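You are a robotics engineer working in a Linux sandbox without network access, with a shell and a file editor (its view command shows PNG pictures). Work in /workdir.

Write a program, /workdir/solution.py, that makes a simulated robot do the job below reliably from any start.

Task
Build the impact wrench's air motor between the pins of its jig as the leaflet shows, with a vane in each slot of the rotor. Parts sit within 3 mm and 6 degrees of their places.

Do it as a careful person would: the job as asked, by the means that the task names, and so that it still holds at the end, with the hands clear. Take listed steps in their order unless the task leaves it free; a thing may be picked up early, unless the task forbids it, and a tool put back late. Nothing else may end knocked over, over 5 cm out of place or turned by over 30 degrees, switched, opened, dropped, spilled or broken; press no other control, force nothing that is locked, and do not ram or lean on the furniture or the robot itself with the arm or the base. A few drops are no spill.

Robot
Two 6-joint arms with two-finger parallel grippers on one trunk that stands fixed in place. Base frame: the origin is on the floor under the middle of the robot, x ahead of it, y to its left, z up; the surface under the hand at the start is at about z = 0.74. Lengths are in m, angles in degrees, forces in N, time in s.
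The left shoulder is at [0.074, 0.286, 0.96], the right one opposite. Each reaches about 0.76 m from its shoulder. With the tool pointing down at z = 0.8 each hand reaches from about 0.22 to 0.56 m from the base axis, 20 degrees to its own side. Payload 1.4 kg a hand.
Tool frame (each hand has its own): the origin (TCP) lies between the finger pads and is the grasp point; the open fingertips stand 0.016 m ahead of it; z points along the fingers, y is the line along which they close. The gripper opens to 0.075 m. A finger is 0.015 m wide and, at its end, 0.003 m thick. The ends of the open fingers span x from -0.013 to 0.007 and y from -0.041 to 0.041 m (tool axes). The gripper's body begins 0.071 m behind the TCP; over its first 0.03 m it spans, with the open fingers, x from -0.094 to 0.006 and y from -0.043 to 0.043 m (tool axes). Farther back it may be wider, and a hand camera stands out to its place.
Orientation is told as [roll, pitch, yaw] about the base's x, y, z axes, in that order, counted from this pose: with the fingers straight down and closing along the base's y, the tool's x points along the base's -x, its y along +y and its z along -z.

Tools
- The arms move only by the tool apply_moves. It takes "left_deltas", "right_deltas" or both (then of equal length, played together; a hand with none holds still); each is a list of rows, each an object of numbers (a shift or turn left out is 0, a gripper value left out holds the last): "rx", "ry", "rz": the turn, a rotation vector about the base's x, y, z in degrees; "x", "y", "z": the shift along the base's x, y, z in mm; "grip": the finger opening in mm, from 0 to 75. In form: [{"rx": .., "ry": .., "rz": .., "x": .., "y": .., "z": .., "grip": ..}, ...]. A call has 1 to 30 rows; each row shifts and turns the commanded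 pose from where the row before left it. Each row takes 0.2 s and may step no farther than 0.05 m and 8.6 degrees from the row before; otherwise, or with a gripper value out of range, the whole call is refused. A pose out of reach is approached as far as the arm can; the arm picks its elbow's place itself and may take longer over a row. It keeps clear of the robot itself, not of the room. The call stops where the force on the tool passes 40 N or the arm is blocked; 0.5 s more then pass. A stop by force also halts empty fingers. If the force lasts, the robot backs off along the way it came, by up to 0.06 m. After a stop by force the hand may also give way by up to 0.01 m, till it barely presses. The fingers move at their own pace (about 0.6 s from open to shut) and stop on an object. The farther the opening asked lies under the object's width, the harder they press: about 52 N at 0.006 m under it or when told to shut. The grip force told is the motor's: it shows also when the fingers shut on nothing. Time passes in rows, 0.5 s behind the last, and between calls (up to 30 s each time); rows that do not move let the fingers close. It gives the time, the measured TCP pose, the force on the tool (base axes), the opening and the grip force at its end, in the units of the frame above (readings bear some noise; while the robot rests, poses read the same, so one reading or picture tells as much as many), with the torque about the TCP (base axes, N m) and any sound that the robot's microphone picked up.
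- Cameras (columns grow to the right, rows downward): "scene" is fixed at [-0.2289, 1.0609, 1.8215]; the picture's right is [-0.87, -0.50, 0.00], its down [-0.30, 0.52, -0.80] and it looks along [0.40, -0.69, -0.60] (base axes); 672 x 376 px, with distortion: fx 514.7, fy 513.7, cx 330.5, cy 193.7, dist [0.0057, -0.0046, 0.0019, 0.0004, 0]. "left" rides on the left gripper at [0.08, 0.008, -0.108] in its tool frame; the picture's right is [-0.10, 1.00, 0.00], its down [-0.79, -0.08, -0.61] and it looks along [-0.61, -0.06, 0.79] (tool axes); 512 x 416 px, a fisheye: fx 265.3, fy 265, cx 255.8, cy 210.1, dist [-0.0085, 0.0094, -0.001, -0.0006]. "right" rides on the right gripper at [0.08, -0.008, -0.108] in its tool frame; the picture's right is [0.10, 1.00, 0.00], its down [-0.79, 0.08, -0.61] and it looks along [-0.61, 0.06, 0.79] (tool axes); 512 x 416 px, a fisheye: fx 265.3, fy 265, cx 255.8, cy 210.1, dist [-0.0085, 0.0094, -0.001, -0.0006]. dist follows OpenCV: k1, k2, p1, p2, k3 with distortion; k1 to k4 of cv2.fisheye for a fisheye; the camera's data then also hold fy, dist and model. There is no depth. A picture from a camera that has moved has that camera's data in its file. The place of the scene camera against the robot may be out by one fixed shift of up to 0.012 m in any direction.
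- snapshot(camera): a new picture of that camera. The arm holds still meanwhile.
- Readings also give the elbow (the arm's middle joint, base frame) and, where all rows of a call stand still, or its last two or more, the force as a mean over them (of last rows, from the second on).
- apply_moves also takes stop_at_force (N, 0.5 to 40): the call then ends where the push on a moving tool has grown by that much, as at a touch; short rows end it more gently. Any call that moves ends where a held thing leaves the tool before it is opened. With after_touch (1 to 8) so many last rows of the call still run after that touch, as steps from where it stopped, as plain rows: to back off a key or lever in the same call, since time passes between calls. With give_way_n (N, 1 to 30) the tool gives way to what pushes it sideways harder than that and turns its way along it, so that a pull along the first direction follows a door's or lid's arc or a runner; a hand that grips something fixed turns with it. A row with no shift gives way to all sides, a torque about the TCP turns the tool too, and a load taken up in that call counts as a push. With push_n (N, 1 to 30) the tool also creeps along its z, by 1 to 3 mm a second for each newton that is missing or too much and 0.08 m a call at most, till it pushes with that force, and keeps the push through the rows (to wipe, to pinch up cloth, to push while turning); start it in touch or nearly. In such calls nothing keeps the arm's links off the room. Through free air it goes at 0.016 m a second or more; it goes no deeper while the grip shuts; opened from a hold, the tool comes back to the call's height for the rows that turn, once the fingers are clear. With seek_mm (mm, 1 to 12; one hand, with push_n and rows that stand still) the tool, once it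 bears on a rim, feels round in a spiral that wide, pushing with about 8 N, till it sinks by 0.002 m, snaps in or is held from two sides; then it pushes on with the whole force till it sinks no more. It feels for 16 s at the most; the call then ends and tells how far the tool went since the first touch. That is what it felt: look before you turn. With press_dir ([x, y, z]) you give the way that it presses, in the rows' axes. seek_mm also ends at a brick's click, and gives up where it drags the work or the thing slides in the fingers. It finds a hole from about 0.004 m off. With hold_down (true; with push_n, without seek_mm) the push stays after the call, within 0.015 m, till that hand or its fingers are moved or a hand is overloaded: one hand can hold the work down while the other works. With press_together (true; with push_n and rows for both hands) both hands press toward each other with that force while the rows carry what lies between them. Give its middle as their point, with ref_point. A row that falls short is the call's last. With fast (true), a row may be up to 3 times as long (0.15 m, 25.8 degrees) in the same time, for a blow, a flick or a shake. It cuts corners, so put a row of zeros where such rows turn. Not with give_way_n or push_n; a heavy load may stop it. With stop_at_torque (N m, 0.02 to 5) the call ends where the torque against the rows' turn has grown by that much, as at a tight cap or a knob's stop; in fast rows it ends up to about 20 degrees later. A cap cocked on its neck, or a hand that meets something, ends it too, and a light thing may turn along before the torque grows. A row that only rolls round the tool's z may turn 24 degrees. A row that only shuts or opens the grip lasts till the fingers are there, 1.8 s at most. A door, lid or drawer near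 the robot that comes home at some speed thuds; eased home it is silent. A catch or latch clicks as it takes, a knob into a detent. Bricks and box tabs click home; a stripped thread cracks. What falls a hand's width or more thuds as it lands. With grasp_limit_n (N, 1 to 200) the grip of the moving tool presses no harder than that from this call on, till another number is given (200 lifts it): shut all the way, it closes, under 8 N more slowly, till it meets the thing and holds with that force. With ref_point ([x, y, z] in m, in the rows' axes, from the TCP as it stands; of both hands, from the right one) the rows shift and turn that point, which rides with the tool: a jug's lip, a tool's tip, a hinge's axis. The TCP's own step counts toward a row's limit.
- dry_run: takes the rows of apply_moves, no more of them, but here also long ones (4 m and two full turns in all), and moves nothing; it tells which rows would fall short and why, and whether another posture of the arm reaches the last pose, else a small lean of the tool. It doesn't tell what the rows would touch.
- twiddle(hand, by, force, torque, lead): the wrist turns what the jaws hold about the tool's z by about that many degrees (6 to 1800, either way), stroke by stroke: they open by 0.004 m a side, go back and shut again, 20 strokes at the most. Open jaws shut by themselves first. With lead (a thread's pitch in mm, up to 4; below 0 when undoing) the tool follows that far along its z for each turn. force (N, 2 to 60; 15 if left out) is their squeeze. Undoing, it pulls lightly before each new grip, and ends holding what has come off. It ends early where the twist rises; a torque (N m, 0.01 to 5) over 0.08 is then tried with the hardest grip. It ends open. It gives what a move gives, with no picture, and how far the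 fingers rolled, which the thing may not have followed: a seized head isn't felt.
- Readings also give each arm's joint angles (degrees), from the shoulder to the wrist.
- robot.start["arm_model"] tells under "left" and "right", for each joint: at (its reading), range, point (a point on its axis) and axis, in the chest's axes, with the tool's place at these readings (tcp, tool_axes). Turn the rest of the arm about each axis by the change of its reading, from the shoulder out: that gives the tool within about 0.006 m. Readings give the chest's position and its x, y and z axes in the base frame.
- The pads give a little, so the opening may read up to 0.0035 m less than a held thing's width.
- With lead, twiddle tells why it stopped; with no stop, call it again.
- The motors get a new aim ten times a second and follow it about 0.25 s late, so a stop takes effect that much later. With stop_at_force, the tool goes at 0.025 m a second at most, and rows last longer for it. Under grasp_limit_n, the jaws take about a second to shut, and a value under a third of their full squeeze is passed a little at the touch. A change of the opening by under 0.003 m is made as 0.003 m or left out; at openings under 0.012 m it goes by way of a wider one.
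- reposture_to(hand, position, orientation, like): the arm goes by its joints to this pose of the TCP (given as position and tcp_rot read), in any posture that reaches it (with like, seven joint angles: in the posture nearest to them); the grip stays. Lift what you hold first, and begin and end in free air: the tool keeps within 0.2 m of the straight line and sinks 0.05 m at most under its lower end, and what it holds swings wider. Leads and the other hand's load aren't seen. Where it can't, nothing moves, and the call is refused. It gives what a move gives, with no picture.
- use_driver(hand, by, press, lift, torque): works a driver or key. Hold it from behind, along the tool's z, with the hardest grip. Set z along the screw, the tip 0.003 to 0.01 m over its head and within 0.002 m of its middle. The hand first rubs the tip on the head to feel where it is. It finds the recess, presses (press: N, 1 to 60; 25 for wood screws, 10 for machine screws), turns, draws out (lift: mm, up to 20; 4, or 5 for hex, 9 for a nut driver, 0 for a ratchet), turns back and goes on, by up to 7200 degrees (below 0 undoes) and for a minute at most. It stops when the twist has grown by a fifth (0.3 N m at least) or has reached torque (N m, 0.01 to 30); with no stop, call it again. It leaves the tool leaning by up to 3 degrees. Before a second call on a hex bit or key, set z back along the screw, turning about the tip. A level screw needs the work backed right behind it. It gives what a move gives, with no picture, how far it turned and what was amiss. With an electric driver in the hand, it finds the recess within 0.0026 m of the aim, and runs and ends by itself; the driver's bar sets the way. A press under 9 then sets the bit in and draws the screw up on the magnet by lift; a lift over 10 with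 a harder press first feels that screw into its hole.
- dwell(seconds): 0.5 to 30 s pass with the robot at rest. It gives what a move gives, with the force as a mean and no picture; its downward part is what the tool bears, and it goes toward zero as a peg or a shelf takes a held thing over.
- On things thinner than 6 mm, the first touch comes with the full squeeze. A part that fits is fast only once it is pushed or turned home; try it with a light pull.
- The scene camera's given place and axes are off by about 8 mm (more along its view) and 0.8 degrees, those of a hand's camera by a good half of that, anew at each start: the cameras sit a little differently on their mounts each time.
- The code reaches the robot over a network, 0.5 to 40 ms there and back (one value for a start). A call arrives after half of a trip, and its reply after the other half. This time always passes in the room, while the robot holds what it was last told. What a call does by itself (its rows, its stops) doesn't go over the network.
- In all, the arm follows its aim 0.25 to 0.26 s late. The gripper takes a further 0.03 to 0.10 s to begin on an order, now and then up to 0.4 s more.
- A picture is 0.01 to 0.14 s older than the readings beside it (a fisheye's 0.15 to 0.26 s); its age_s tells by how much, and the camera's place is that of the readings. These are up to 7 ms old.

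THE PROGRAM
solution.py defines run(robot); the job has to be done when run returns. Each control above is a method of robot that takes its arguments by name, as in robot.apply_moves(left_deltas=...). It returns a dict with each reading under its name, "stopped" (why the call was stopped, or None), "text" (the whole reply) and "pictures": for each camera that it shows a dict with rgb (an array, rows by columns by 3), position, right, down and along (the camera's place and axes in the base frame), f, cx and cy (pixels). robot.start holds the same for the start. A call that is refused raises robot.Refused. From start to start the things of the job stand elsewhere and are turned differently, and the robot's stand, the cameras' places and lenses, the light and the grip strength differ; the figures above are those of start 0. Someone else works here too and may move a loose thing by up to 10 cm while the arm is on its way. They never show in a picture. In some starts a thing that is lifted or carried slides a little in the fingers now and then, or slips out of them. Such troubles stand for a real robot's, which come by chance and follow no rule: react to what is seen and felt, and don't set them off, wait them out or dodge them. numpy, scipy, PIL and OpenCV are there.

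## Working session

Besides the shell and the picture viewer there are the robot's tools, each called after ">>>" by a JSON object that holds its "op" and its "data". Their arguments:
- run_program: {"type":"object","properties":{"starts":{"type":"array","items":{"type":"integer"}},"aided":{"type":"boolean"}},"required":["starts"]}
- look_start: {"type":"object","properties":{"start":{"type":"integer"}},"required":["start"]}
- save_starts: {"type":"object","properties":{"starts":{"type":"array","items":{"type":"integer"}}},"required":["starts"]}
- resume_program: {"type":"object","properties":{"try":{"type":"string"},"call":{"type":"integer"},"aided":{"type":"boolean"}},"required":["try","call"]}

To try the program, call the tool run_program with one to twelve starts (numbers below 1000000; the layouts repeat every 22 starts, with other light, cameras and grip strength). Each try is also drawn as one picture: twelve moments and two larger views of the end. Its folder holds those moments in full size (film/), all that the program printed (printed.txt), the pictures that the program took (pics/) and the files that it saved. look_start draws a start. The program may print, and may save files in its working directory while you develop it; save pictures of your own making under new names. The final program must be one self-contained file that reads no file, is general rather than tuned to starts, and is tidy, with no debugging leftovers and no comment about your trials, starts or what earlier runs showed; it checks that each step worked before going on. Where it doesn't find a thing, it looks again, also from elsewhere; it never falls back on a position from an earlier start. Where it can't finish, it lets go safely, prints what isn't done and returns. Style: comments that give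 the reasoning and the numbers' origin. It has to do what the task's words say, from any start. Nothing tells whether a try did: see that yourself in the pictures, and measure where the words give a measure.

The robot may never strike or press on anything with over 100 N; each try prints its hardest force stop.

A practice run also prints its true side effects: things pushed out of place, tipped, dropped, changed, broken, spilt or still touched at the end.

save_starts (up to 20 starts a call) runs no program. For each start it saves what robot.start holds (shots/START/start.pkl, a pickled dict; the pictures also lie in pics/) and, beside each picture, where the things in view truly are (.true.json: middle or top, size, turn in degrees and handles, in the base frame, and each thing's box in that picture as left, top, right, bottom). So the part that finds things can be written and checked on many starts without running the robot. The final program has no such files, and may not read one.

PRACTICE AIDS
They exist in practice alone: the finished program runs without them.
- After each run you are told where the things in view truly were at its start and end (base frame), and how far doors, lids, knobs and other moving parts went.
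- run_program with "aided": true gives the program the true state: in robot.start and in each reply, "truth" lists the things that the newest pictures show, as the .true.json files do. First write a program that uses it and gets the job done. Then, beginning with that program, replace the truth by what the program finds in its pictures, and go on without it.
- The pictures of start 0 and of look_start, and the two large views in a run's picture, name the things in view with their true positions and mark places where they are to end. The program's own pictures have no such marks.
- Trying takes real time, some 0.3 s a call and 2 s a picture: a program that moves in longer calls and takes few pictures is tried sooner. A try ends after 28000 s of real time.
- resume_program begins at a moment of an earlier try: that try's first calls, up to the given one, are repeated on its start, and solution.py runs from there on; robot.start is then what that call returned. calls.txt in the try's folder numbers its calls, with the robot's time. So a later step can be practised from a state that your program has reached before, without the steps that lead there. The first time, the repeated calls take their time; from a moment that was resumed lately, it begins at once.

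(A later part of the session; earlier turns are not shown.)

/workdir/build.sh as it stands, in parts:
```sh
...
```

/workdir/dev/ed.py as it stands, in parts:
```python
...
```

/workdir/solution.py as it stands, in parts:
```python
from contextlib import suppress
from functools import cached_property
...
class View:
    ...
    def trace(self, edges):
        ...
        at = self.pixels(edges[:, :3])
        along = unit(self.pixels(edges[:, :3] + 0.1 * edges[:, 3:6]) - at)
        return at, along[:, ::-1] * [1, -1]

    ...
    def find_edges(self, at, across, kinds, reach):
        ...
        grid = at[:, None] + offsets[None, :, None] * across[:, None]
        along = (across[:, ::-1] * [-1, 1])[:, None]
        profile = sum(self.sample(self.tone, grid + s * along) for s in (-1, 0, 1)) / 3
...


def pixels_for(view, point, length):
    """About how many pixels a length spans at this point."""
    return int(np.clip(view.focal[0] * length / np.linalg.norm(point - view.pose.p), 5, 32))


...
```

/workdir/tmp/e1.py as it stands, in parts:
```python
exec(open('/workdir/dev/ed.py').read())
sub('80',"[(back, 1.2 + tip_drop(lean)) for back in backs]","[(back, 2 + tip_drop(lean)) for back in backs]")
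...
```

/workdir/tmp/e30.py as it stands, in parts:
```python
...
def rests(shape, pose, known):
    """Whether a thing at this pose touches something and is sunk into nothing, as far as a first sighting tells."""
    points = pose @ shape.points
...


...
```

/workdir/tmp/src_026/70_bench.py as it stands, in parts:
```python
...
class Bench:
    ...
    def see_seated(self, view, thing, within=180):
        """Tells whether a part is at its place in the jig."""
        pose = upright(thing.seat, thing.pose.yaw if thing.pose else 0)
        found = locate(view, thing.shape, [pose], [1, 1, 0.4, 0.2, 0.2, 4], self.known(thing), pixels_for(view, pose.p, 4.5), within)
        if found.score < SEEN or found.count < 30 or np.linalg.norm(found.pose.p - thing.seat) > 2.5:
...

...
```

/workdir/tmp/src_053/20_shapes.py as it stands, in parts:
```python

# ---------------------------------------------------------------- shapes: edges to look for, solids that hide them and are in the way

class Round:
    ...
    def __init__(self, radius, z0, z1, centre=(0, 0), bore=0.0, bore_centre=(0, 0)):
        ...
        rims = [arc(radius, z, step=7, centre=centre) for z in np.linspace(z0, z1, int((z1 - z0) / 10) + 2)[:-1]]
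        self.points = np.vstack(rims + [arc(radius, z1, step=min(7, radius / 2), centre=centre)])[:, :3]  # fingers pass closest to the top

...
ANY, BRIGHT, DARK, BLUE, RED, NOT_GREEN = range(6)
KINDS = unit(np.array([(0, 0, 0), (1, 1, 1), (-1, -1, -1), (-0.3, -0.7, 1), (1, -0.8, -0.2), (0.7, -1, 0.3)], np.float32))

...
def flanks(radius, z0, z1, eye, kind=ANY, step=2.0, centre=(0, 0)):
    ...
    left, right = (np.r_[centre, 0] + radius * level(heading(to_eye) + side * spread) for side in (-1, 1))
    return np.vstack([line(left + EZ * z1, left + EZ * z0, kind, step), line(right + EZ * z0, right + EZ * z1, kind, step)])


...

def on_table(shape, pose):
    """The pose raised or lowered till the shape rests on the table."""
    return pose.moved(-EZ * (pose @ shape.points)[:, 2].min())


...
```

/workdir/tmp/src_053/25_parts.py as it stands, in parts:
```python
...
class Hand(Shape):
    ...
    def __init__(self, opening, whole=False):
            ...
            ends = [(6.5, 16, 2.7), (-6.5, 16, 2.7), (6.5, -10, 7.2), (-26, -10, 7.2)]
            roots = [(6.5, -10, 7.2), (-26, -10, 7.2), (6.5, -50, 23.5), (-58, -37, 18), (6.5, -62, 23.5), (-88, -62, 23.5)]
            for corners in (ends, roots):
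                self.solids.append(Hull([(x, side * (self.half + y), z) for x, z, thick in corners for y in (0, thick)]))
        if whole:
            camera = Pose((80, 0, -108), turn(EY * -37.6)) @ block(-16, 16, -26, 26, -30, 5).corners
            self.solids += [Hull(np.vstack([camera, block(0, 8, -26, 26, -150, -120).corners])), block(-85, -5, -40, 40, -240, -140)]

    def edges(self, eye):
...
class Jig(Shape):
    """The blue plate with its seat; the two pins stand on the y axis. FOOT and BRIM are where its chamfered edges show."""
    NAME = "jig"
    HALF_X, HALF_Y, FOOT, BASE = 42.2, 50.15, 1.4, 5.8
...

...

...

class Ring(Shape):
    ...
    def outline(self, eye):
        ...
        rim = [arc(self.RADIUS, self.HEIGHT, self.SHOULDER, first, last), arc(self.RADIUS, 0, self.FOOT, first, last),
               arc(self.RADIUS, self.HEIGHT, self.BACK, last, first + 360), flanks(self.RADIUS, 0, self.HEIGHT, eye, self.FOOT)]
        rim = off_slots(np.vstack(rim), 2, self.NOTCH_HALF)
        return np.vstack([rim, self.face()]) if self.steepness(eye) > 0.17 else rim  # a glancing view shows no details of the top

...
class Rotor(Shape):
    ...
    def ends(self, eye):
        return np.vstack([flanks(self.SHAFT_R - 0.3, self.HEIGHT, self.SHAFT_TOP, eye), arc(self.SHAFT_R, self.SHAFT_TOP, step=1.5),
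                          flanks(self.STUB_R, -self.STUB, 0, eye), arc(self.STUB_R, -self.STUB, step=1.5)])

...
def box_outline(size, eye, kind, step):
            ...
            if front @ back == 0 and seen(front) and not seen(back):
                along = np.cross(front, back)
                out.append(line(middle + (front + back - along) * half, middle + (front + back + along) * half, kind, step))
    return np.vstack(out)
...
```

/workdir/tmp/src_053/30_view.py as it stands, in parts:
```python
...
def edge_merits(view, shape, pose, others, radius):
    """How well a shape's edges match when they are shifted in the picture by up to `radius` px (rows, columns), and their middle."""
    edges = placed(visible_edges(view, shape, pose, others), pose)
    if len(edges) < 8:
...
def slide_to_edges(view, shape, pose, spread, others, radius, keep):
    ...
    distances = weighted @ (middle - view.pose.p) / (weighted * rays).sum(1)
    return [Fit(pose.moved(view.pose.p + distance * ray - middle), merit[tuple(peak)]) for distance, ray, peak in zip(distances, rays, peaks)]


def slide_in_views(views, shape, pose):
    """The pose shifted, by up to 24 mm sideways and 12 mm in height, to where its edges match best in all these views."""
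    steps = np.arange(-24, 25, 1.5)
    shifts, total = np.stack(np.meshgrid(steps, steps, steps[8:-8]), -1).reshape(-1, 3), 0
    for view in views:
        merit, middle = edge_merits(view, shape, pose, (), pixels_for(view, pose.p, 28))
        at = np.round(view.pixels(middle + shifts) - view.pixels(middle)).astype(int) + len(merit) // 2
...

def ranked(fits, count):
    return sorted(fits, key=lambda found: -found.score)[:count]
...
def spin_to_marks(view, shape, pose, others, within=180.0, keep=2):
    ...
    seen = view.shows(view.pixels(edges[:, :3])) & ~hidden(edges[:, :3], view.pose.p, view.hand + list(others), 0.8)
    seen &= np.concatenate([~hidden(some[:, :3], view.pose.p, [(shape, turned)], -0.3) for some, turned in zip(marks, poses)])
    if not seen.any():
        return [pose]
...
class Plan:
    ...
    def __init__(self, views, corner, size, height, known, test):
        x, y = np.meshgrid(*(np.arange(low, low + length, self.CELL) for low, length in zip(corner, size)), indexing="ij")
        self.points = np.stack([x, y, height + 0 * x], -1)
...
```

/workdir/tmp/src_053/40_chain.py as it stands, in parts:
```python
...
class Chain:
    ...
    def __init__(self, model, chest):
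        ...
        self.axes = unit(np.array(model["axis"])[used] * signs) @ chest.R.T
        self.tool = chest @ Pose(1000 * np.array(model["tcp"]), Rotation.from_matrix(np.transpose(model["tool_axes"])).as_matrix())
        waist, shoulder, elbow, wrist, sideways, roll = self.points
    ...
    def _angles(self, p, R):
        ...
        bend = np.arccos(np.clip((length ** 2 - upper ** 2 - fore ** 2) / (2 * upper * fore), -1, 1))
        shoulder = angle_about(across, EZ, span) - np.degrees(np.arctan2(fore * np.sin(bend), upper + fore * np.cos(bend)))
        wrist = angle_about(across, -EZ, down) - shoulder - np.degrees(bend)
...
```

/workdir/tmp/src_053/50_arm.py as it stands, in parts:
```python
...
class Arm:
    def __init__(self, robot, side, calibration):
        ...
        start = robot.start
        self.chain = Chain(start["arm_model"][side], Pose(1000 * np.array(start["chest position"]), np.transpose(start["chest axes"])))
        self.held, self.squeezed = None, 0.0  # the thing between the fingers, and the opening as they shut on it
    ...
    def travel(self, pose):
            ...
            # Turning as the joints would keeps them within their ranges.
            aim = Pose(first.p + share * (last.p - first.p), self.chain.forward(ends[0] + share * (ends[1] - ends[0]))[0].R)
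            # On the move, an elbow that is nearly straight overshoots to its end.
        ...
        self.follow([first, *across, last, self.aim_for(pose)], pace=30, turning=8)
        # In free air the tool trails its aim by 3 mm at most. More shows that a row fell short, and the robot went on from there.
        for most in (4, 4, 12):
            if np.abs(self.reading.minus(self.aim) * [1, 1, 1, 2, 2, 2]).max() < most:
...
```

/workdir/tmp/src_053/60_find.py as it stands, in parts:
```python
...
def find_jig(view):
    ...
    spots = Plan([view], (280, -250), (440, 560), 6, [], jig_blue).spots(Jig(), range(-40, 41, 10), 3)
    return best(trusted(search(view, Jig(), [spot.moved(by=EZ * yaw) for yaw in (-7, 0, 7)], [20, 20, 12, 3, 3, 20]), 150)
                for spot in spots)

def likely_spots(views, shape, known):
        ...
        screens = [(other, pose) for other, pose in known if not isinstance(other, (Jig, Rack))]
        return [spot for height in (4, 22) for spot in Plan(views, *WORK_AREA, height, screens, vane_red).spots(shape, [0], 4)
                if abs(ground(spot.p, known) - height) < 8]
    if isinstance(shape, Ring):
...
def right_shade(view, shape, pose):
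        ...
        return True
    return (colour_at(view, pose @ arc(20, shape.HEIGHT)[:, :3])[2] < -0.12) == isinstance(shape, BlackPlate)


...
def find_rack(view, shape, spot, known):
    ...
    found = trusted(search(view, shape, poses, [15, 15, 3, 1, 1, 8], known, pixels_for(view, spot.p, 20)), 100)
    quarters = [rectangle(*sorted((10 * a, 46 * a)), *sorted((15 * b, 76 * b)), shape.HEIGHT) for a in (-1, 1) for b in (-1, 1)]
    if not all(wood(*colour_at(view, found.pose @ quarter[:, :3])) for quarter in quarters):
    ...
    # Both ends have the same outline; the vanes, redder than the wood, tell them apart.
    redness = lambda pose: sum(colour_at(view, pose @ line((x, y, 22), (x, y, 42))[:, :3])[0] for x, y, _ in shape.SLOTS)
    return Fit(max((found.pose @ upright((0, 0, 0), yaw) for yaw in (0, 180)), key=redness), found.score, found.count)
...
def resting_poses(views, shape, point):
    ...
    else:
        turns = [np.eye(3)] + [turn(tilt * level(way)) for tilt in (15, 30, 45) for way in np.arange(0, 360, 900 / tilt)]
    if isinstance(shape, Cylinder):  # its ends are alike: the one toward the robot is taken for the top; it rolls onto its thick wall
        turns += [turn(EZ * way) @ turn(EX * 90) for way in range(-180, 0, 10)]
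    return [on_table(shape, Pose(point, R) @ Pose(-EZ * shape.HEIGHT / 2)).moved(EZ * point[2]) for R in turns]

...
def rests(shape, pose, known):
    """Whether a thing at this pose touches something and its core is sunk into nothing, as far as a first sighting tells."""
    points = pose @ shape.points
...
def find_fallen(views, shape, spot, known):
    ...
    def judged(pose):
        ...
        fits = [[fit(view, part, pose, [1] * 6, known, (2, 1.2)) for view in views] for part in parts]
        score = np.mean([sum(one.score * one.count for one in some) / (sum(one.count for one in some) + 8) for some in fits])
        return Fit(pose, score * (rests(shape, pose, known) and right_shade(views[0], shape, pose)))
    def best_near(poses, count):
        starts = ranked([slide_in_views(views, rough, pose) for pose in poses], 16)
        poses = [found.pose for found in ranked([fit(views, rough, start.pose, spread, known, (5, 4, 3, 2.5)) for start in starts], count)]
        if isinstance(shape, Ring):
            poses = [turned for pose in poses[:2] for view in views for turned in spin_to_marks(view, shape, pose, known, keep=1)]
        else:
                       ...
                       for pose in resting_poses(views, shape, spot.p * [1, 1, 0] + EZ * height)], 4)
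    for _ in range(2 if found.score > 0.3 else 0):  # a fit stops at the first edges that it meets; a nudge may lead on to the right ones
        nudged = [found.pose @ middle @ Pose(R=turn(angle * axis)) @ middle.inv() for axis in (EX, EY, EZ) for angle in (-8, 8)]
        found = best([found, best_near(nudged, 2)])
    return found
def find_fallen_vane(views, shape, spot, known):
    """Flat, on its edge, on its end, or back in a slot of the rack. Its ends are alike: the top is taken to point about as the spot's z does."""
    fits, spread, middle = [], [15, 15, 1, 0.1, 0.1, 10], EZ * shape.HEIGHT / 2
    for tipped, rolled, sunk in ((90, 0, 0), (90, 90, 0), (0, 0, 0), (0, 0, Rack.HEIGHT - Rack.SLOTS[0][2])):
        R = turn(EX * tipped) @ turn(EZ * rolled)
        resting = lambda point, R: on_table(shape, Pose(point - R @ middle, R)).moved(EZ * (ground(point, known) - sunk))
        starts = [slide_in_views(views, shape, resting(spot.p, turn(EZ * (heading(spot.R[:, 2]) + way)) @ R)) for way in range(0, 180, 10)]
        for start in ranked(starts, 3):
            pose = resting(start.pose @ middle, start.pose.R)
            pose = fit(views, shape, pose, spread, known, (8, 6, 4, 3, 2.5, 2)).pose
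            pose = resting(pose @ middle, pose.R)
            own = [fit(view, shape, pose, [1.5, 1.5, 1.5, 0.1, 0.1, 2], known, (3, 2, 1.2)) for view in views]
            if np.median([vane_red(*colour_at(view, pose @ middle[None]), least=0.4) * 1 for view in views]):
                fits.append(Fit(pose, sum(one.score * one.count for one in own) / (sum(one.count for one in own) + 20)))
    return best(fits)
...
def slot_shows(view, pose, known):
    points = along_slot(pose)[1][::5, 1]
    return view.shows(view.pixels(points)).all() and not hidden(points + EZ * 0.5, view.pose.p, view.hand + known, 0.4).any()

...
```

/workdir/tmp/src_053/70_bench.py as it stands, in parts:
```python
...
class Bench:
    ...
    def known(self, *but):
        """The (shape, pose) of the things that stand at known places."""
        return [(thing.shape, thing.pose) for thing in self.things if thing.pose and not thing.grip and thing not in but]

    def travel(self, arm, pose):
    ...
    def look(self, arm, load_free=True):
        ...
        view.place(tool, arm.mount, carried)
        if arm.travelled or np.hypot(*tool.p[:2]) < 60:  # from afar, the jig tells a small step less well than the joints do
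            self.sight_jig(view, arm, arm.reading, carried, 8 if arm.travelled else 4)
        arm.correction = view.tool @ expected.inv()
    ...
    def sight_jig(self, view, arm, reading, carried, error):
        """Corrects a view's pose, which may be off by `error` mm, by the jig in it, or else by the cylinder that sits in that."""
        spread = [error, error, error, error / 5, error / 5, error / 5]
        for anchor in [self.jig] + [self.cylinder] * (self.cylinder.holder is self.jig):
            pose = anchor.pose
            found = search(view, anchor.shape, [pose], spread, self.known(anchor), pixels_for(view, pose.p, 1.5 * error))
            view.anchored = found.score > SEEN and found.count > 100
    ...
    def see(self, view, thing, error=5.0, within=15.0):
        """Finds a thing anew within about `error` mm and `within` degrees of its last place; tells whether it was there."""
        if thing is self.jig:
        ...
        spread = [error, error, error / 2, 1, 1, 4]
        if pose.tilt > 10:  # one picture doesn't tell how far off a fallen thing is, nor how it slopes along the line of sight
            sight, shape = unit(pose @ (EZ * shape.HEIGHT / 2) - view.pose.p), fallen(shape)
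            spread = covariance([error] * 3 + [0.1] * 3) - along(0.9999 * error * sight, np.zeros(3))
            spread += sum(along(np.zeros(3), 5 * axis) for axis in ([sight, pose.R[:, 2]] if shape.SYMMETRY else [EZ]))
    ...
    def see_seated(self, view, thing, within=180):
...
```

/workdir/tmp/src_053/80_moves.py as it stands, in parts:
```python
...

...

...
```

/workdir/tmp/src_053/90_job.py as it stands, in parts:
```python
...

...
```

```bash
cd /workdir && cat > tmp/e2.py <<'E'
exec(open('/workdir/dev/ed.py').read())
import glob,re
# ---- 20
sub('20',"# ---------------------------------------------------------------- shapes: edges to look for, solids that hide them and are in the way",
 "# ---------------------------------------------------------------- shapes\n# Edges are looked for in pictures; solids hide them, and are in the hands' way.")
sub('20',"        self.points = np.vstack(rims + [arc(radius, z1, step=min(7, radius / 2), centre=centre)])[:, :3]  # fingers pass closest to the top",
"        top = arc(radius, z1, step=min(7, radius / 2), centre=centre)  # the fingers pass closest to this\n        self.points = np.vstack(rims + [top])[:, :3]")
sub('20',"KINDS = unit(np.array([(0, 0, 0), (1, 1, 1), (-1, -1, -1), (-0.3, -0.7, 1), (1, -0.8, -0.2), (0.7, -1, 0.3)], np.float32))",
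"KINDS = unit(np.float32([(0, 0, 0), (1, 1, 1), (-1, -1, -1), (-0.3, -0.7, 1), (1, -0.8, -0.2), (0.7, -1, 0.3)]))")
sub('20',"kind, step), line(right + EZ * z0","kind, step),\n                      line(right + EZ * z0")
# ---- 25
sub('25',"            roots = [(6.5, -10, 7.2), (-26, -10, 7.2), (6.5, -50, 23.5), (-58, -37, 18), (6.5, -62, 23.5), (-88, -62, 23.5)]",
"            roots = ends[2:] + [(6.5, -50, 23.5), (-58, -37, 18), (6.5, -62, 23.5), (-88, -62, 23.5)]")
sub('25',"                self.solids.append(Hull([(x, side * (self.half + y), z) for x, z, thick in corners for y in (0, thick)]))",
"                self.solids += [Hull([(x, side * (self.half + y), z) for x, z, thick in corners for y in (0, thick)])]")
sub('25',".corners])), block(-85, -5",".corners])),\n                            block(-85, -5")
sub('25','''the y axis. FOOT and BRIM''','''the y axis.\n    FOOT and BRIM''')
sub('25',"last, first + 360), flanks(self.RADIUS","last, first + 360),\n               flanks(self.RADIUS")
sub('25',"        return np.vstack([rim, self.face()]) if self.steepness(eye) > 0.17 else rim  # a glancing view shows no details of the top",
"        # A glancing view shows no details of the top.\n        return np.vstack([rim, self.face()]) if self.steepness(eye) > 0.17 else rim")
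sub('25',"self.SHAFT_TOP, eye), arc(self.SHAFT_R","self.SHAFT_TOP, eye),\n                          arc(self.SHAFT_R")
sub('25',"""                along = np.cross(front, back)
                out.append(line(middle + (front + back - along) * half, middle + (front + back + along) * half, kind, step))""",
"""                centre, to_end = middle + (front + back) * half, np.cross(front, back) * half
                out.append(line(centre - to_end, centre + to_end, kind, step))""")
# ---- 30
sub('30',"by up to `radius` px (rows, columns), and their middle.","by up to `radius` px (rows, columns),\n    and their middle.")
sub('30',"merit[tuple(peak)]) for distance, ray, peak","merit[tuple(peak)])\n            for distance, ray, peak")
sub('30',"The pose shifted, by up to 24 mm sideways and 12 mm in height, to where its edges match best in all these views.","The pose shifted, by up to 24 mm sideways and 12 in height, to where its edges match best in all the views.")
sub('30',"[(shape, turned)], -0.3) for some, turned","[(shape, turned)], -0.3)\n                            for some, turned")
sub('30',"        x, y = np.meshgrid(*(np.arange(low, low + length, self.CELL) for low, length in zip(corner, size)), indexing=\"ij\")",
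"        steps = [np.arange(low, low + length, self.CELL) for low, length in zip(corner, size)]\n        x, y = np.meshgrid(*steps, indexing=\"ij\")")
# ---- 40
sub('40',"""        self.tool = chest @ Pose(1000 * np.array(model["tcp"]), Rotation.from_matrix(np.transpose(model["tool_axes"])).as_matrix())""",
"""        tool_axes = Rotation.from_matrix(np.transpose(model["tool_axes"])).as_matrix()
        self.tool = chest @ Pose(1000 * np.array(model["tcp"]), tool_axes)""")
sub('40',"        shoulder = angle_about(across, EZ, span) - np.degrees(np.arctan2(fore * np.sin(bend), upper + fore * np.cos(bend)))",
"        shoulder = angle_about(across, EZ, span) - heading([upper + fore * np.cos(bend), fore * np.sin(bend)])")
# ---- 50
sub('50',"""        self.chain = Chain(start["arm_model"][side], Pose(1000 * np.array(start["chest position"]), np.transpose(start["chest axes"])))""",
"""        chest = Pose(1000 * np.array(start["chest position"]), np.transpose(start["chest axes"]))
        self.chain = Chain(start["arm_model"][side], chest)""")
sub('50',"            aim = Pose(first.p + share * (last.p - first.p), self.chain.forward(ends[0] + share * (ends[1] - ends[0]))[0].R)",
"            joints = ends[0] + share * (ends[1] - ends[0])\n            aim = Pose(first.p + share * (last.p - first.p), self.chain.forward(joints)[0].R)")
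sub('50',"by 3 mm at most. More shows","by 3 mm at most.\n        # More shows")
# ---- 60
sub('60',"""    return best(trusted(search(view, Jig(), [spot.moved(by=EZ * yaw) for yaw in (-7, 0, 7)], [20, 20, 12, 3, 3, 20]), 150)
                for spot in spots)""",
"""    starts = [[spot.moved(by=EZ * yaw) for yaw in (-7, 0, 7)] for spot in spots]
    return best(trusted(search(view, Jig(), poses, [20, 20, 12, 3, 3, 20]), 150) for poses in starts)""")
sub('60',"for height in (4, 22) for spot in Plan(","for height in (4, 22)\n                for spot in Plan(")
sub('60',"shape.HEIGHT) for a in (-1, 1) for b in (-1, 1)]","shape.HEIGHT)\n                for a in (-1, 1) for b in (-1, 1)]")
sub('60',"""    redness = lambda pose: sum(colour_at(view, pose @ line((x, y, 22), (x, y, 42))[:, :3])[0] for x, y, _ in shape.SLOTS)""",
"""    vanes = [line((x, y, 22), (x, y, 42))[:, :3] for x, y, _ in shape.SLOTS]
    redness = lambda pose: sum(colour_at(view, pose @ vane)[0] for vane in vanes)""")
sub('60',"        turns = [np.eye(3)] + [turn(tilt * level(way)) for tilt in (15, 30, 45) for way in np.arange(0, 360, 900 / tilt)]",
"        turns = [np.eye(3)]\n        turns += [turn(tilt * level(way)) for tilt in (15, 30, 45) for way in np.arange(0, 360, 900 / tilt)]")
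sub('60',"    if isinstance(shape, Cylinder):  # its ends are alike: the one toward the robot is taken for the top; it rolls onto its thick wall\n",
"    if isinstance(shape, Cylinder):\n        # It rolls onto its thick wall. Its ends are alike: the one toward the robot is taken for the top.\n")
sub('60',"Whether a thing at this pose touches something and its core is sunk into nothing, as far as a first sighting tells.","Whether a thing at this pose touches something and is sunk into nothing, as far as a first sighting tells.")
sub('60',"        score = np.mean([sum(one.score * one.count for one in some) / (sum(one.count for one in some) + 8) for some in fits])",
"        score = np.mean([pooled(some, 8) for some in fits])")
sub('60',"sum(one.score * one.count for one in own) / (sum(one.count for one in own) + 20)","pooled(own, 20)")
sub('30',"def ranked(fits, count):",'''def pooled(fits, doubt):
    """The score of several fits together; `doubt` more edges count as missing, so that a few can't score high."""
    return sum(found.score * found.count for found in fits) / (sum(found.count for found in fits) + doubt)


def ranked(fits, count):''')
sub('60',"        poses = [found.pose for found in ranked([fit(views, rough, start.pose, spread, known, (5, 4, 3, 2.5)) for start in starts], count)]",
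"        fits = [fit(views, rough, start.pose, spread, known, (5, 4, 3, 2.5)) for start in starts]\n        poses = [found.pose for found in ranked(fits, count)]")
sub('60',"for view in views for turned in spin_to_marks","for view in views\n                     for turned in spin_to_marks")
sub('60',"    for _ in range(2 if found.score > 0.3 else 0):  # a fit stops at the first edges that it meets; a nudge may lead on to the right ones\n",
"    # A fit stops at the first edges that it meets; a nudge may lead on to the right ones.\n    for _ in range(2 if found.score > 0.3 else 0):\n")
sub('60',"@ middle.inv() for axis in","@ middle.inv()\n                  for axis in")
sub('60',"of the rack. Its ends are alike","of the rack.\n    Its ends are alike")
cut('60',"    fits, spread, middle = [], [15, 15, 1, 0.1, 0.1, 10]","        for start in ranked(starts, 3):",'''    fits, spread, middle = [], [15, 15, 1, 0.1, 0.1, 10], EZ * shape.HEIGHT / 2

    def resting(point, R, sunk):
        return on_table(shape, Pose(point - R @ middle, R)).moved(EZ * (ground(point, known) - sunk))

    for tipped, rolled, sunk in ((90, 0, 0), (90, 90, 0), (0, 0, 0), (0, 0, Rack.HEIGHT - Rack.SLOTS[0][2])):
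        ways = heading(spot.R[:, 2]) + np.arange(0, 180, 10)
        turns = [turn(EZ * way) @ turn(EX * tipped) @ turn(EZ * rolled) for way in ways]
        starts = [slide_in_views(views, shape, resting(spot.p, R, sunk)) for R in turns]
''')
sub('60',"resting(start.pose @ middle, start.pose.R)","resting(start.pose @ middle, start.pose.R, sunk)")
sub('60',"resting(pose @ middle, pose.R)","resting(pose @ middle, pose.R, sunk)")
sub('60',"    return view.shows(view.pixels(points)).all() and not hidden(points + EZ * 0.5, view.pose.p, view.hand + known, 0.4).any()",
"    covered = hidden(points + EZ * 0.5, view.pose.p, view.hand + known, 0.4)\n    return view.shows(view.pixels(points)).all() and not covered.any()")
# ---- 70
sub('70',"for thing in self.things if thing.pose and not","for thing in self.things\n                if thing.pose and not")
sub('70',"        if arm.travelled or np.hypot(*tool.p[:2]) < 60:  # from afar, the jig tells a small step less well than the joints do\n",
"        # From afar, the jig tells a small step less well than the joints do.\n        if arm.travelled or np.hypot(*tool.p[:2]) < 60:\n")
sub('70',"Corrects a view's pose, which may be off by `error` mm, by the jig in it, or else by the cylinder that sits in that.","Corrects a view's pose, which may be off by `error` mm, by the jig in it, or else by the seated cylinder.")
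sub('70',"""            pose = anchor.pose
            found = search(view, anchor.shape, [pose], spread, self.known(anchor), pixels_for(view, pose.p, 1.5 * error))""",
"""            pose, radius = anchor.pose, pixels_for(view, anchor.pose.p, 1.5 * error)
            found = search(view, anchor.shape, [pose], spread, self.known(anchor), radius)""")
sub('70',"Finds a thing anew within about `error` mm and `within` degrees of its last place; tells whether it was there.","Finds a thing anew within `error` mm and `within` degrees of its last place; tells whether it was there.")
sub('70',"        if pose.tilt > 10:  # one picture doesn't tell how far off a fallen thing is, nor how it slopes along the line of sight\n",
"        if pose.tilt > 10:\n            # One picture doesn't tell how far off a fallen thing is, nor how it slopes along the line of sight.\n")
sub('70',"        pose, spread, others = upright(thing.seat, thing.pose.yaw if thing.pose else 0), [1, 1, 0.4, 0.2, 0.2, 4], self.known(thing)",
"        pose = upright(thing.seat, thing.pose.yaw if thing.pose else 0)\n        spread, others = [1, 1, 0.4, 0.2, 0.2, 4], self.known(thing)")
sub('70',"""        pose = vane.pose
        found = search(view, vane.shape, [pose], [1, 1, 0.7, 0.5, 0.5, 1], self.known(vane), pixels_for(view, pose.p, 3))""",
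"""        pose, spread = vane.pose, [1, 1, 0.7, 0.5, 0.5, 1]
        found = search(view, vane.shape, [pose], spread, self.known(vane), pixels_for(view, pose.p, 3))""")
sub('70',"Goes from place to place. A part that has fallen on the jig or the rack leaves no blob, so these are searched too.","Goes from place to place, also to the jig and the rack: a part that has fallen on these leaves no blob.")
sub('70',"""            places.sort(key=lambda place: np.linalg.norm((place[0].p - thing.last.p)[:2]) + 60 * all(place[0] is not spot for spot in spots))""",
"""            no_blob = lambda place: all(place[0] is not spot for spot in spots)
            places.sort(key=lambda place: np.linalg.norm((place[0].p - thing.last.p)[:2]) + 60 * no_blob(place))""")
sub('70',"        free = cv2.filter2D(taken.astype(np.float32), -1, (np.hypot(*np.meshgrid(steps, steps)) <= radius).astype(np.float32)) < 8",
"        disc = np.hypot(*np.meshgrid(steps, steps)) <= radius\n        free = cv2.filter2D(np.float32(taken), -1, np.float32(disc)) < 8  # a few marked cells are only grain")
sub('70',"        yaws, leans, back, aside = (grid.ravel() for grid in np.meshgrid(range(-100, 101, 10), range(0, 51, 10), (0, 40, 110), (-40, 0, 40)))",
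"        grids = np.meshgrid(range(-100, 101, 10), range(0, 51, 10), (0, 40, 110), (-40, 0, 40))\n        yaws, leans, back, aside = (grid.ravel() for grid in grids)")
sub('70',"        p = point * [1, 1, 0] + EZ * (OVER_ALL + 18) + back[:, None] * (attitude(yaws, 0) @ EX) + aside[:, None] * R[..., 1]",
"        above = point * [1, 1, 0] + EZ * (OVER_ALL + 18)\n        p = above + back[:, None] * (attitude(yaws, 0) @ EX) + aside[:, None] * R[..., 1]")
sub('70',"        apart = np.min([np.abs(wrap(sights - heading(point - view.pose.p))) for view in before] + [60 + 0 * yaws], axis=0)",
"        angles = [np.abs(wrap(sights - heading(point - view.pose.p))) for view in before]\n        apart = np.min(angles + [np.full(len(p), 60)], axis=0)")
sub('70',"            ease[some] = np.minimum(room[some], 15) + np.min([self.leeway(hand, p[some], R[some], obstacles) for hand in hands], axis=0)",
"            leeways = [self.leeway(hand, p[some], R[some], obstacles) for hand in hands]\n            ease[some] = np.minimum(room[some], 15) + np.min(leeways, axis=0)")
# ---- 80
sub('80',"    grasps.worth -= 0.2 * np.maximum(np.abs(wrap(grasps.yaw, 180)) - 40, 0)  # a notch shows best when it faces the camera",
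"    grasps.worth -= 0.2 * np.maximum(np.abs(wrap(grasps.yaw, 180)) - 40, 0)  # a notch shows best from the front")
sub('80',"when its body lies against something; last from aslant","when its body lies against something;\n    last from aslant")
sub('80',"its lower end points. It may be only","its lower end points.\n    It may be only")
sub('80',"""        merits = grasps.worth + self.rate(arm, thing, grasps, starts, which & (grasps.worth > -np.inf), [grasps.opening], grasps.lift + 10)
        eyes = grasps.p + grasps.R @ arm.mount.p
        return merits - [40 * hidden(start @ eyes, start @ (EZ * thing.shape.HEIGHT), self.known(thing), 0) for start in starts]""",
"""        which = which & (grasps.worth > -np.inf)
        merits = grasps.worth + self.rate(arm, thing, grasps, starts, which, [grasps.opening], grasps.lift + 10)
        eyes, top = grasps.p + grasps.R @ arm.mount.p, EZ * thing.shape.HEIGHT
        return merits - [40 * hidden(start @ eyes, start @ top, self.known(thing), 0) for start in starts]""")
sub('80',"""        lift = max(grasps.lift, OVER_ALL - (goals[0] @ thing.shape.points)[:, 2].min())
        return self.rate(arm, thing, grasps, goals, which, [grasps.width, grasps.release], 40 if thing.holder is self.jig else lift)""",
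"""        lift = 40 if thing.holder is self.jig else max(grasps.lift, OVER_ALL - lowest(thing.shape, goals[0]))
        return self.rate(arm, thing, grasps, goals, which, [grasps.width, grasps.release], lift)""")
sub('80',"            onward = np.maximum(onward, (self.taking(arm, thing, later_grasps, stops, setting > -np.inf) + setting).max(1))",
"            taking = self.taking(arm, thing, later_grasps, stops, setting > -np.inf)\n            onward = np.maximum(onward, (taking + setting).max(1))")
sub('80',"            grip = view.tool.moved(EZ * ((thing.pose @ thing.shape.points)[:, 2].min() - (view.tool @ Hand(0).points)[:, 2].min())).inv() @ thing.pose",
"            tool = view.tool.moved(EZ * (lowest(thing.shape, thing.pose) - lowest(Hand(0), view.tool)))\n            grip = tool.inv() @ thing.pose")
sub('20','''def on_table(shape, pose):
    """The pose raised or lowered till the shape rests on the table."""
    return pose.moved(-EZ * (pose @ shape.points)[:, 2].min())''','''def lowest(shape, pose):
    return (pose @ shape.points)[:, 2].min()


def on_table(shape, pose):
    """The pose raised or lowered till the shape rests on the table."""
    return pose.moved(-EZ * lowest(shape, pose))''')
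sub('80',"        arm.move(*(base.pose @ target @ upright((x, y, 0), yaw) @ arm.held.grip.inv() for x, y, yaw in steps), pace=4, turning=2)",
"        poses = [base.pose @ target @ upright((x, y, 0), yaw) @ arm.held.grip.inv() for x, y, yaw in steps]\n        arm.move(*poses, pace=4, turning=2)")
# ---- 90
sub('90',"""# A vane is let go at one of these depths, as the shaft and the pins allow; at the last, the fingertips are just over the rotor.
# It drops the rest of the way, and the farther that is, the more it may bounce outward.""",
"""# A vane is let go at one of these depths, as the shaft and the pins allow; at the last, the fingertips are just
# over the rotor. It drops the rest of the way, and the farther that is, the more it may bounce outward.""")
sub('90',"stays in the jig; a vane, which would","stays in the jig;\n        a vane, which would")
sub('90',"""            with suppress(Trouble):
                self.put_in(move, self.rack, rim.moved(EZ * 25), [(self.enter, rim, (0.6, 0.3), crosswise, lengthwise), (self.seat, Pose(thing.seat))])
""","""            stages = [(self.enter, rim, (0.6, 0.3), crosswise, lengthwise), (self.seat, Pose(thing.seat))]
            with suppress(Trouble):
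                self.put_in(move, self.rack, rim.moved(EZ * 25), stages)
""")
cut('90',"        spots = self.free_spots(42, -EX * 130","        move = None\n","""        if lies:
            spots = self.free_spots(42, -EX * 130, 10 if stays else 4)
        else:
            spots = [part.pose.p] + self.free_spots(42, part.pose.p, 2)
        poses = [Pose(spot, turn(EZ * yaw) @ flat) @ Pose(-EZ * part.shape.HEIGHT / 2)
                 for spot in spots for yaw in range(0, 360, 15 if stays else 45)]
        stops = [on_table(part.shape, pose).moved(EZ * 9 * on_edge) for pose in poses]
""")
sub('90',"        self.put_in(move, self.jig, rim.moved(EZ * 12), [(self.enter, rim, (0.6, 0.6), twist, spiral), (self.seat, move.goal)])",
"        stages = [(self.enter, rim, (0.6, 0.6), twist, spiral), (self.seat, move.goal)]\n        self.put_in(move, self.jig, rim.moved(EZ * 12), stages)")
sub('90',"        move = self.fetch(self.rotor, shaft_grasps, [upright(self.rotor.seat, yaw) for yaw in yaws], 8 * (yaws % 60 == WAYS[0]))",
"        goals = [upright(self.rotor.seat, yaw) for yaw in yaws]\n        move = self.fetch(self.rotor, shaft_grasps, goals, 8 * (yaws % 60 == WAYS[0]))")
sub('90',"the brisker the turn. They trail askew","the brisker the turn.\n        # They trail askew")
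sub('90',"        grasps = vane_grasps(35 if abs(wrap(way - 90, 180)) < 30 else 50)  # from the side, a low hand hides too much of the rotor",
"        # From the side, a low hand hides too much of the rotor.\n        grasps = vane_grasps(35 if abs(wrap(way - 90, 180)) < 30 else 50)")
sub('90',"        for _, _, way, slot in sorted((turns(way, slot) + self.setbacks[way], WAYS.index(way), way, slot) for way in WAYS for slot in self.empty):",
"        choices = [(way, slot) for way in WAYS for slot in self.empty]\n        for way, slot in sorted(choices, key=lambda choice: turns(*choice) + self.setbacks[choice[0]]):")
cut('90',"        self.setbacks[way] += 1\n        self.put_in(move, rotor, rim.moved(EZ * 25), [(self.enter, rim, (min(play","        self.setbacks[way] -= 1",
"""        stages = [(self.enter, rim, (min(play, 1), 0.3), *patterns), (self.seat, rim.moved(-EZ * 13)),
                  (self.lower, goal.moved(-1.5 * level(slot)))]  # so that it surely meets the hub
        self.setbacks[way] += 1
        self.put_in(move, rotor, rim.moved(EZ * 25), stages)
""")
sub('90','''as far as the table lets it,
        and brings it upright by leaning forward. A finger then goes between it and the shaft, so it needs a roomy slot."""''',
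'''as far as the table lets it,
        and brings it upright by leaning forward. A finger then goes between it and the shaft: that takes a roomy slot."""''')
cut('90',"        rims = [upright((0, 0, 0), slot) @ upright((Rotor.SLOT_R","        goal = base.inv()","""        base, radius = upright(rotor.pose.p, rotor.pose.yaw), Rotor.SLOT_R + Vane.HALF_X + 0.7 * room_in_slot(way)
        place = radius * level(slot) + EZ * (Rotor.HEIGHT - VANE_DEPTHS[0])
        goals = [base @ upright(place, slot + flip) for flip in (0, 180)]
        move = self.fetch(vane, lambda pose: lying_vane_grasps(pose, [180], [-30], [-13]), goals)
""")
sub('90',"        self.put_in(move, rotor, rim.moved(EZ * 25), [(self.enter, rim, (1, 0.6), crosswise, lengthwise), (self.seat, goal)])",
"        stages = [(self.enter, rim, (1, 0.6), crosswise, lengthwise), (self.seat, goal)]\n        self.put_in(move, rotor, rim.moved(EZ * 25), stages)")
E
python tmp/e2.py && awk 'length>120 {print FILENAME":"FNR":"$0}' src/*.py; grep -n "lowest" src/*.py dev/hooks.py
```

```text
src/90_job.py:258:        and brings it upright by leaning forward. A finger then goes between it and the shaft: that takes a roomy slot."""
src/20_shapes.py:121:def lowest(shape, pose):
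src/20_shapes.py:127:    return pose.moved(-EZ * lowest(shape, pose))
src/50_arm.py:153:    def lowest(self, pose):
src/50_arm.py:154:        """The height of the lowest point of the hand and its load."""
src/50_arm.py:172:        high = lambda at: at.moved(EZ * max(0.0, OVER_ALL - self.lowest(at)))
src/80_moves.py:32:    """How far the fingers' lowest corner lies below the middle of the pads' ends."""
src/80_moves.py:120:        lift = 40 if thing.holder is self.jig else max(grasps.lift, OVER_ALL - lowest(thing.shape, goals[0]))
src/80_moves.py:177:            tool = view.tool.moved(EZ * (lowest(thing.shape, thing.pose) - lowest(Hand(0), view.tool)))
```

```bash
cd /workdir && cat > tmp/e3.py <<'E'
exec(open('/workdir/dev/ed.py').read())
sub('90',"A finger then goes between it and the shaft: that takes a roomy slot.","A finger then goes between it and the shaft, so it needs room.")
sub('30',"""        along = unit(self.pixels(edges[:, :3] + 0.1 * edges[:, 3:6]) - at)
        return at, along[:, ::-1] * [1, -1]""","""        ahead = unit(self.pixels(edges[:, :3] + 0.1 * edges[:, 3:6]) - at)
        return at, ahead[:, ::-1] * [1, -1]""")
cut('30',"        along = (across[:, ::-1]","\n\ndef pixels_for",'''        ahead = (across[:, ::-1] * [-1, 1])[:, None]
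        profile = sum(self.sample(self.tone, grid + s * ahead) for s in (-1, 0, 1)) / 3
        slope = contrast(profile[:, 2:] - profile[:, :-2], kinds)
        before, here, after = slope[:, :-2], slope[:, 1:-1], slope[:, 2:]
        offsets = offsets[2:-2]
        merit = np.where((here >= before) & (here > after), here / (here + 10), 0)
        merit = merit * np.exp(-0.5 * (offsets / (0.7 * reach + 0.3)) ** 2)
        peak = (np.arange(len(at)), merit.argmax(1))
        bend = np.maximum(2 * here[peak] - before[peak] - after[peak], 1e-6)
        fine = np.clip((after[peak] - before[peak]) / (2 * bend), -0.5, 0.5)
        return offsets[peak[1]] + 0.5 * fine, np.where(merit[peak] > 0, here[peak], 0)
''')
sub('10',"from contextlib import suppress",'''"""Builds the impact wrench's air motor between the pins of its jig.

The order is the leaflet's: the black end plate, the cylinder with its thick wall toward the jig's label, the rotor
with its splined shaft up, a vane in each of the rotor's six slots, and the bronze end plate.

The arms' readings are off by more than the parts' play, so every fine move goes by sight. Models of the things' edges
are fitted to the pictures of the hand's camera, which show the held part and its place at once. What error is left
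is taken up by a small wiggle while the part bears lightly on the rim.

Each step ends with a look at its result. One that hasn't worked raises Trouble: the hands are then freed, the bench
is surveyed anew, and the job goes on from what is found in the jig.
"""
from contextlib import suppress''')
E
python tmp/e3.py && ./build.sh final && cat > tmp/unused.py <<'E'
import ast,re,collections,builtins
s=open('/workdir/solution.py').read(); t=ast.parse(s)
words=collections.Counter()
for n in ast.walk(t):
    if isinstance(n,ast.Name) and isinstance(n.ctx,ast.Load): words[n.id]+=1
    if isinstance(n,ast.Attribute) and isinstance(n.ctx,ast.Load): words[n.attr]+=1
for n in ast.walk(t):
    if isinstance(n,(ast.FunctionDef,ast.ClassDef)) and not words[n.name] and not n.name.startswith('__'): print('unused def',n.name)
    if isinstance(n,ast.Name) and isinstance(n.ctx,ast.Store) and not words[n.id] and n.id!='_': print('unused name',n.id,n.lineno)
    if isinstance(n,ast.Attribute) and isinstance(n.ctx,ast.Store) and not words[n.attr]: print('unused attr',n.attr,n.lineno)
for f in ast.walk(t):
    if isinstance(f,ast.FunctionDef):
        loads={n.id for n in ast.walk(f) if isinstance(n,ast.Name) and isinstance(n.ctx,ast.Load)}
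        st={n.id for n in ast.walk(f) if isinstance(n,ast.Name) and isinstance(n.ctx,ast.Store)}|{a.arg for a in f.args.args}
        for x in st-loads-{'_','self'}: print('local unused',f.name,x)
top={n.name for n in t.body if isinstance(n,(ast.FunctionDef,ast.ClassDef))}
for f in ast.walk(t):
    if isinstance(f,ast.FunctionDef):
        st={n.id for n in ast.walk(f) if isinstance(n,ast.Name) and isinstance(n.ctx,ast.Store)}|{a.arg for a in f.args.args}
        for x in st&top: print('shadows',f.name,x)
E
python tmp/unused.py; awk 'length>120' solution.py; grep -n "force" solution.py; grep -n "\.force" dev/hooks.py
```

```text
unused def run
unused attr force 971
local unused wood light
local unused jig_blue light
local unused vane_red light
local unused lengthwise yaw
local unused lengthwise y
local unused crosswise yaw
local unused crosswise x
local unused edges eye
local unused marks eye
local unused edges eye
971:        self.force = np.array(reply[self.side + "_contact_force"])
32:    L('look',arm.side,'A' if v.anchored else '-','tool',v.tool.p,'corr',v.tool.minus(self.calibration.true(arm,arm.reading)),'lag',arm.reading.minus(arm.aim)[:3],'open %.1f'%arm.opening,'F',arm.force,('held '+P(v.tool@arm.held.grip)) if arm.held else '')
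```

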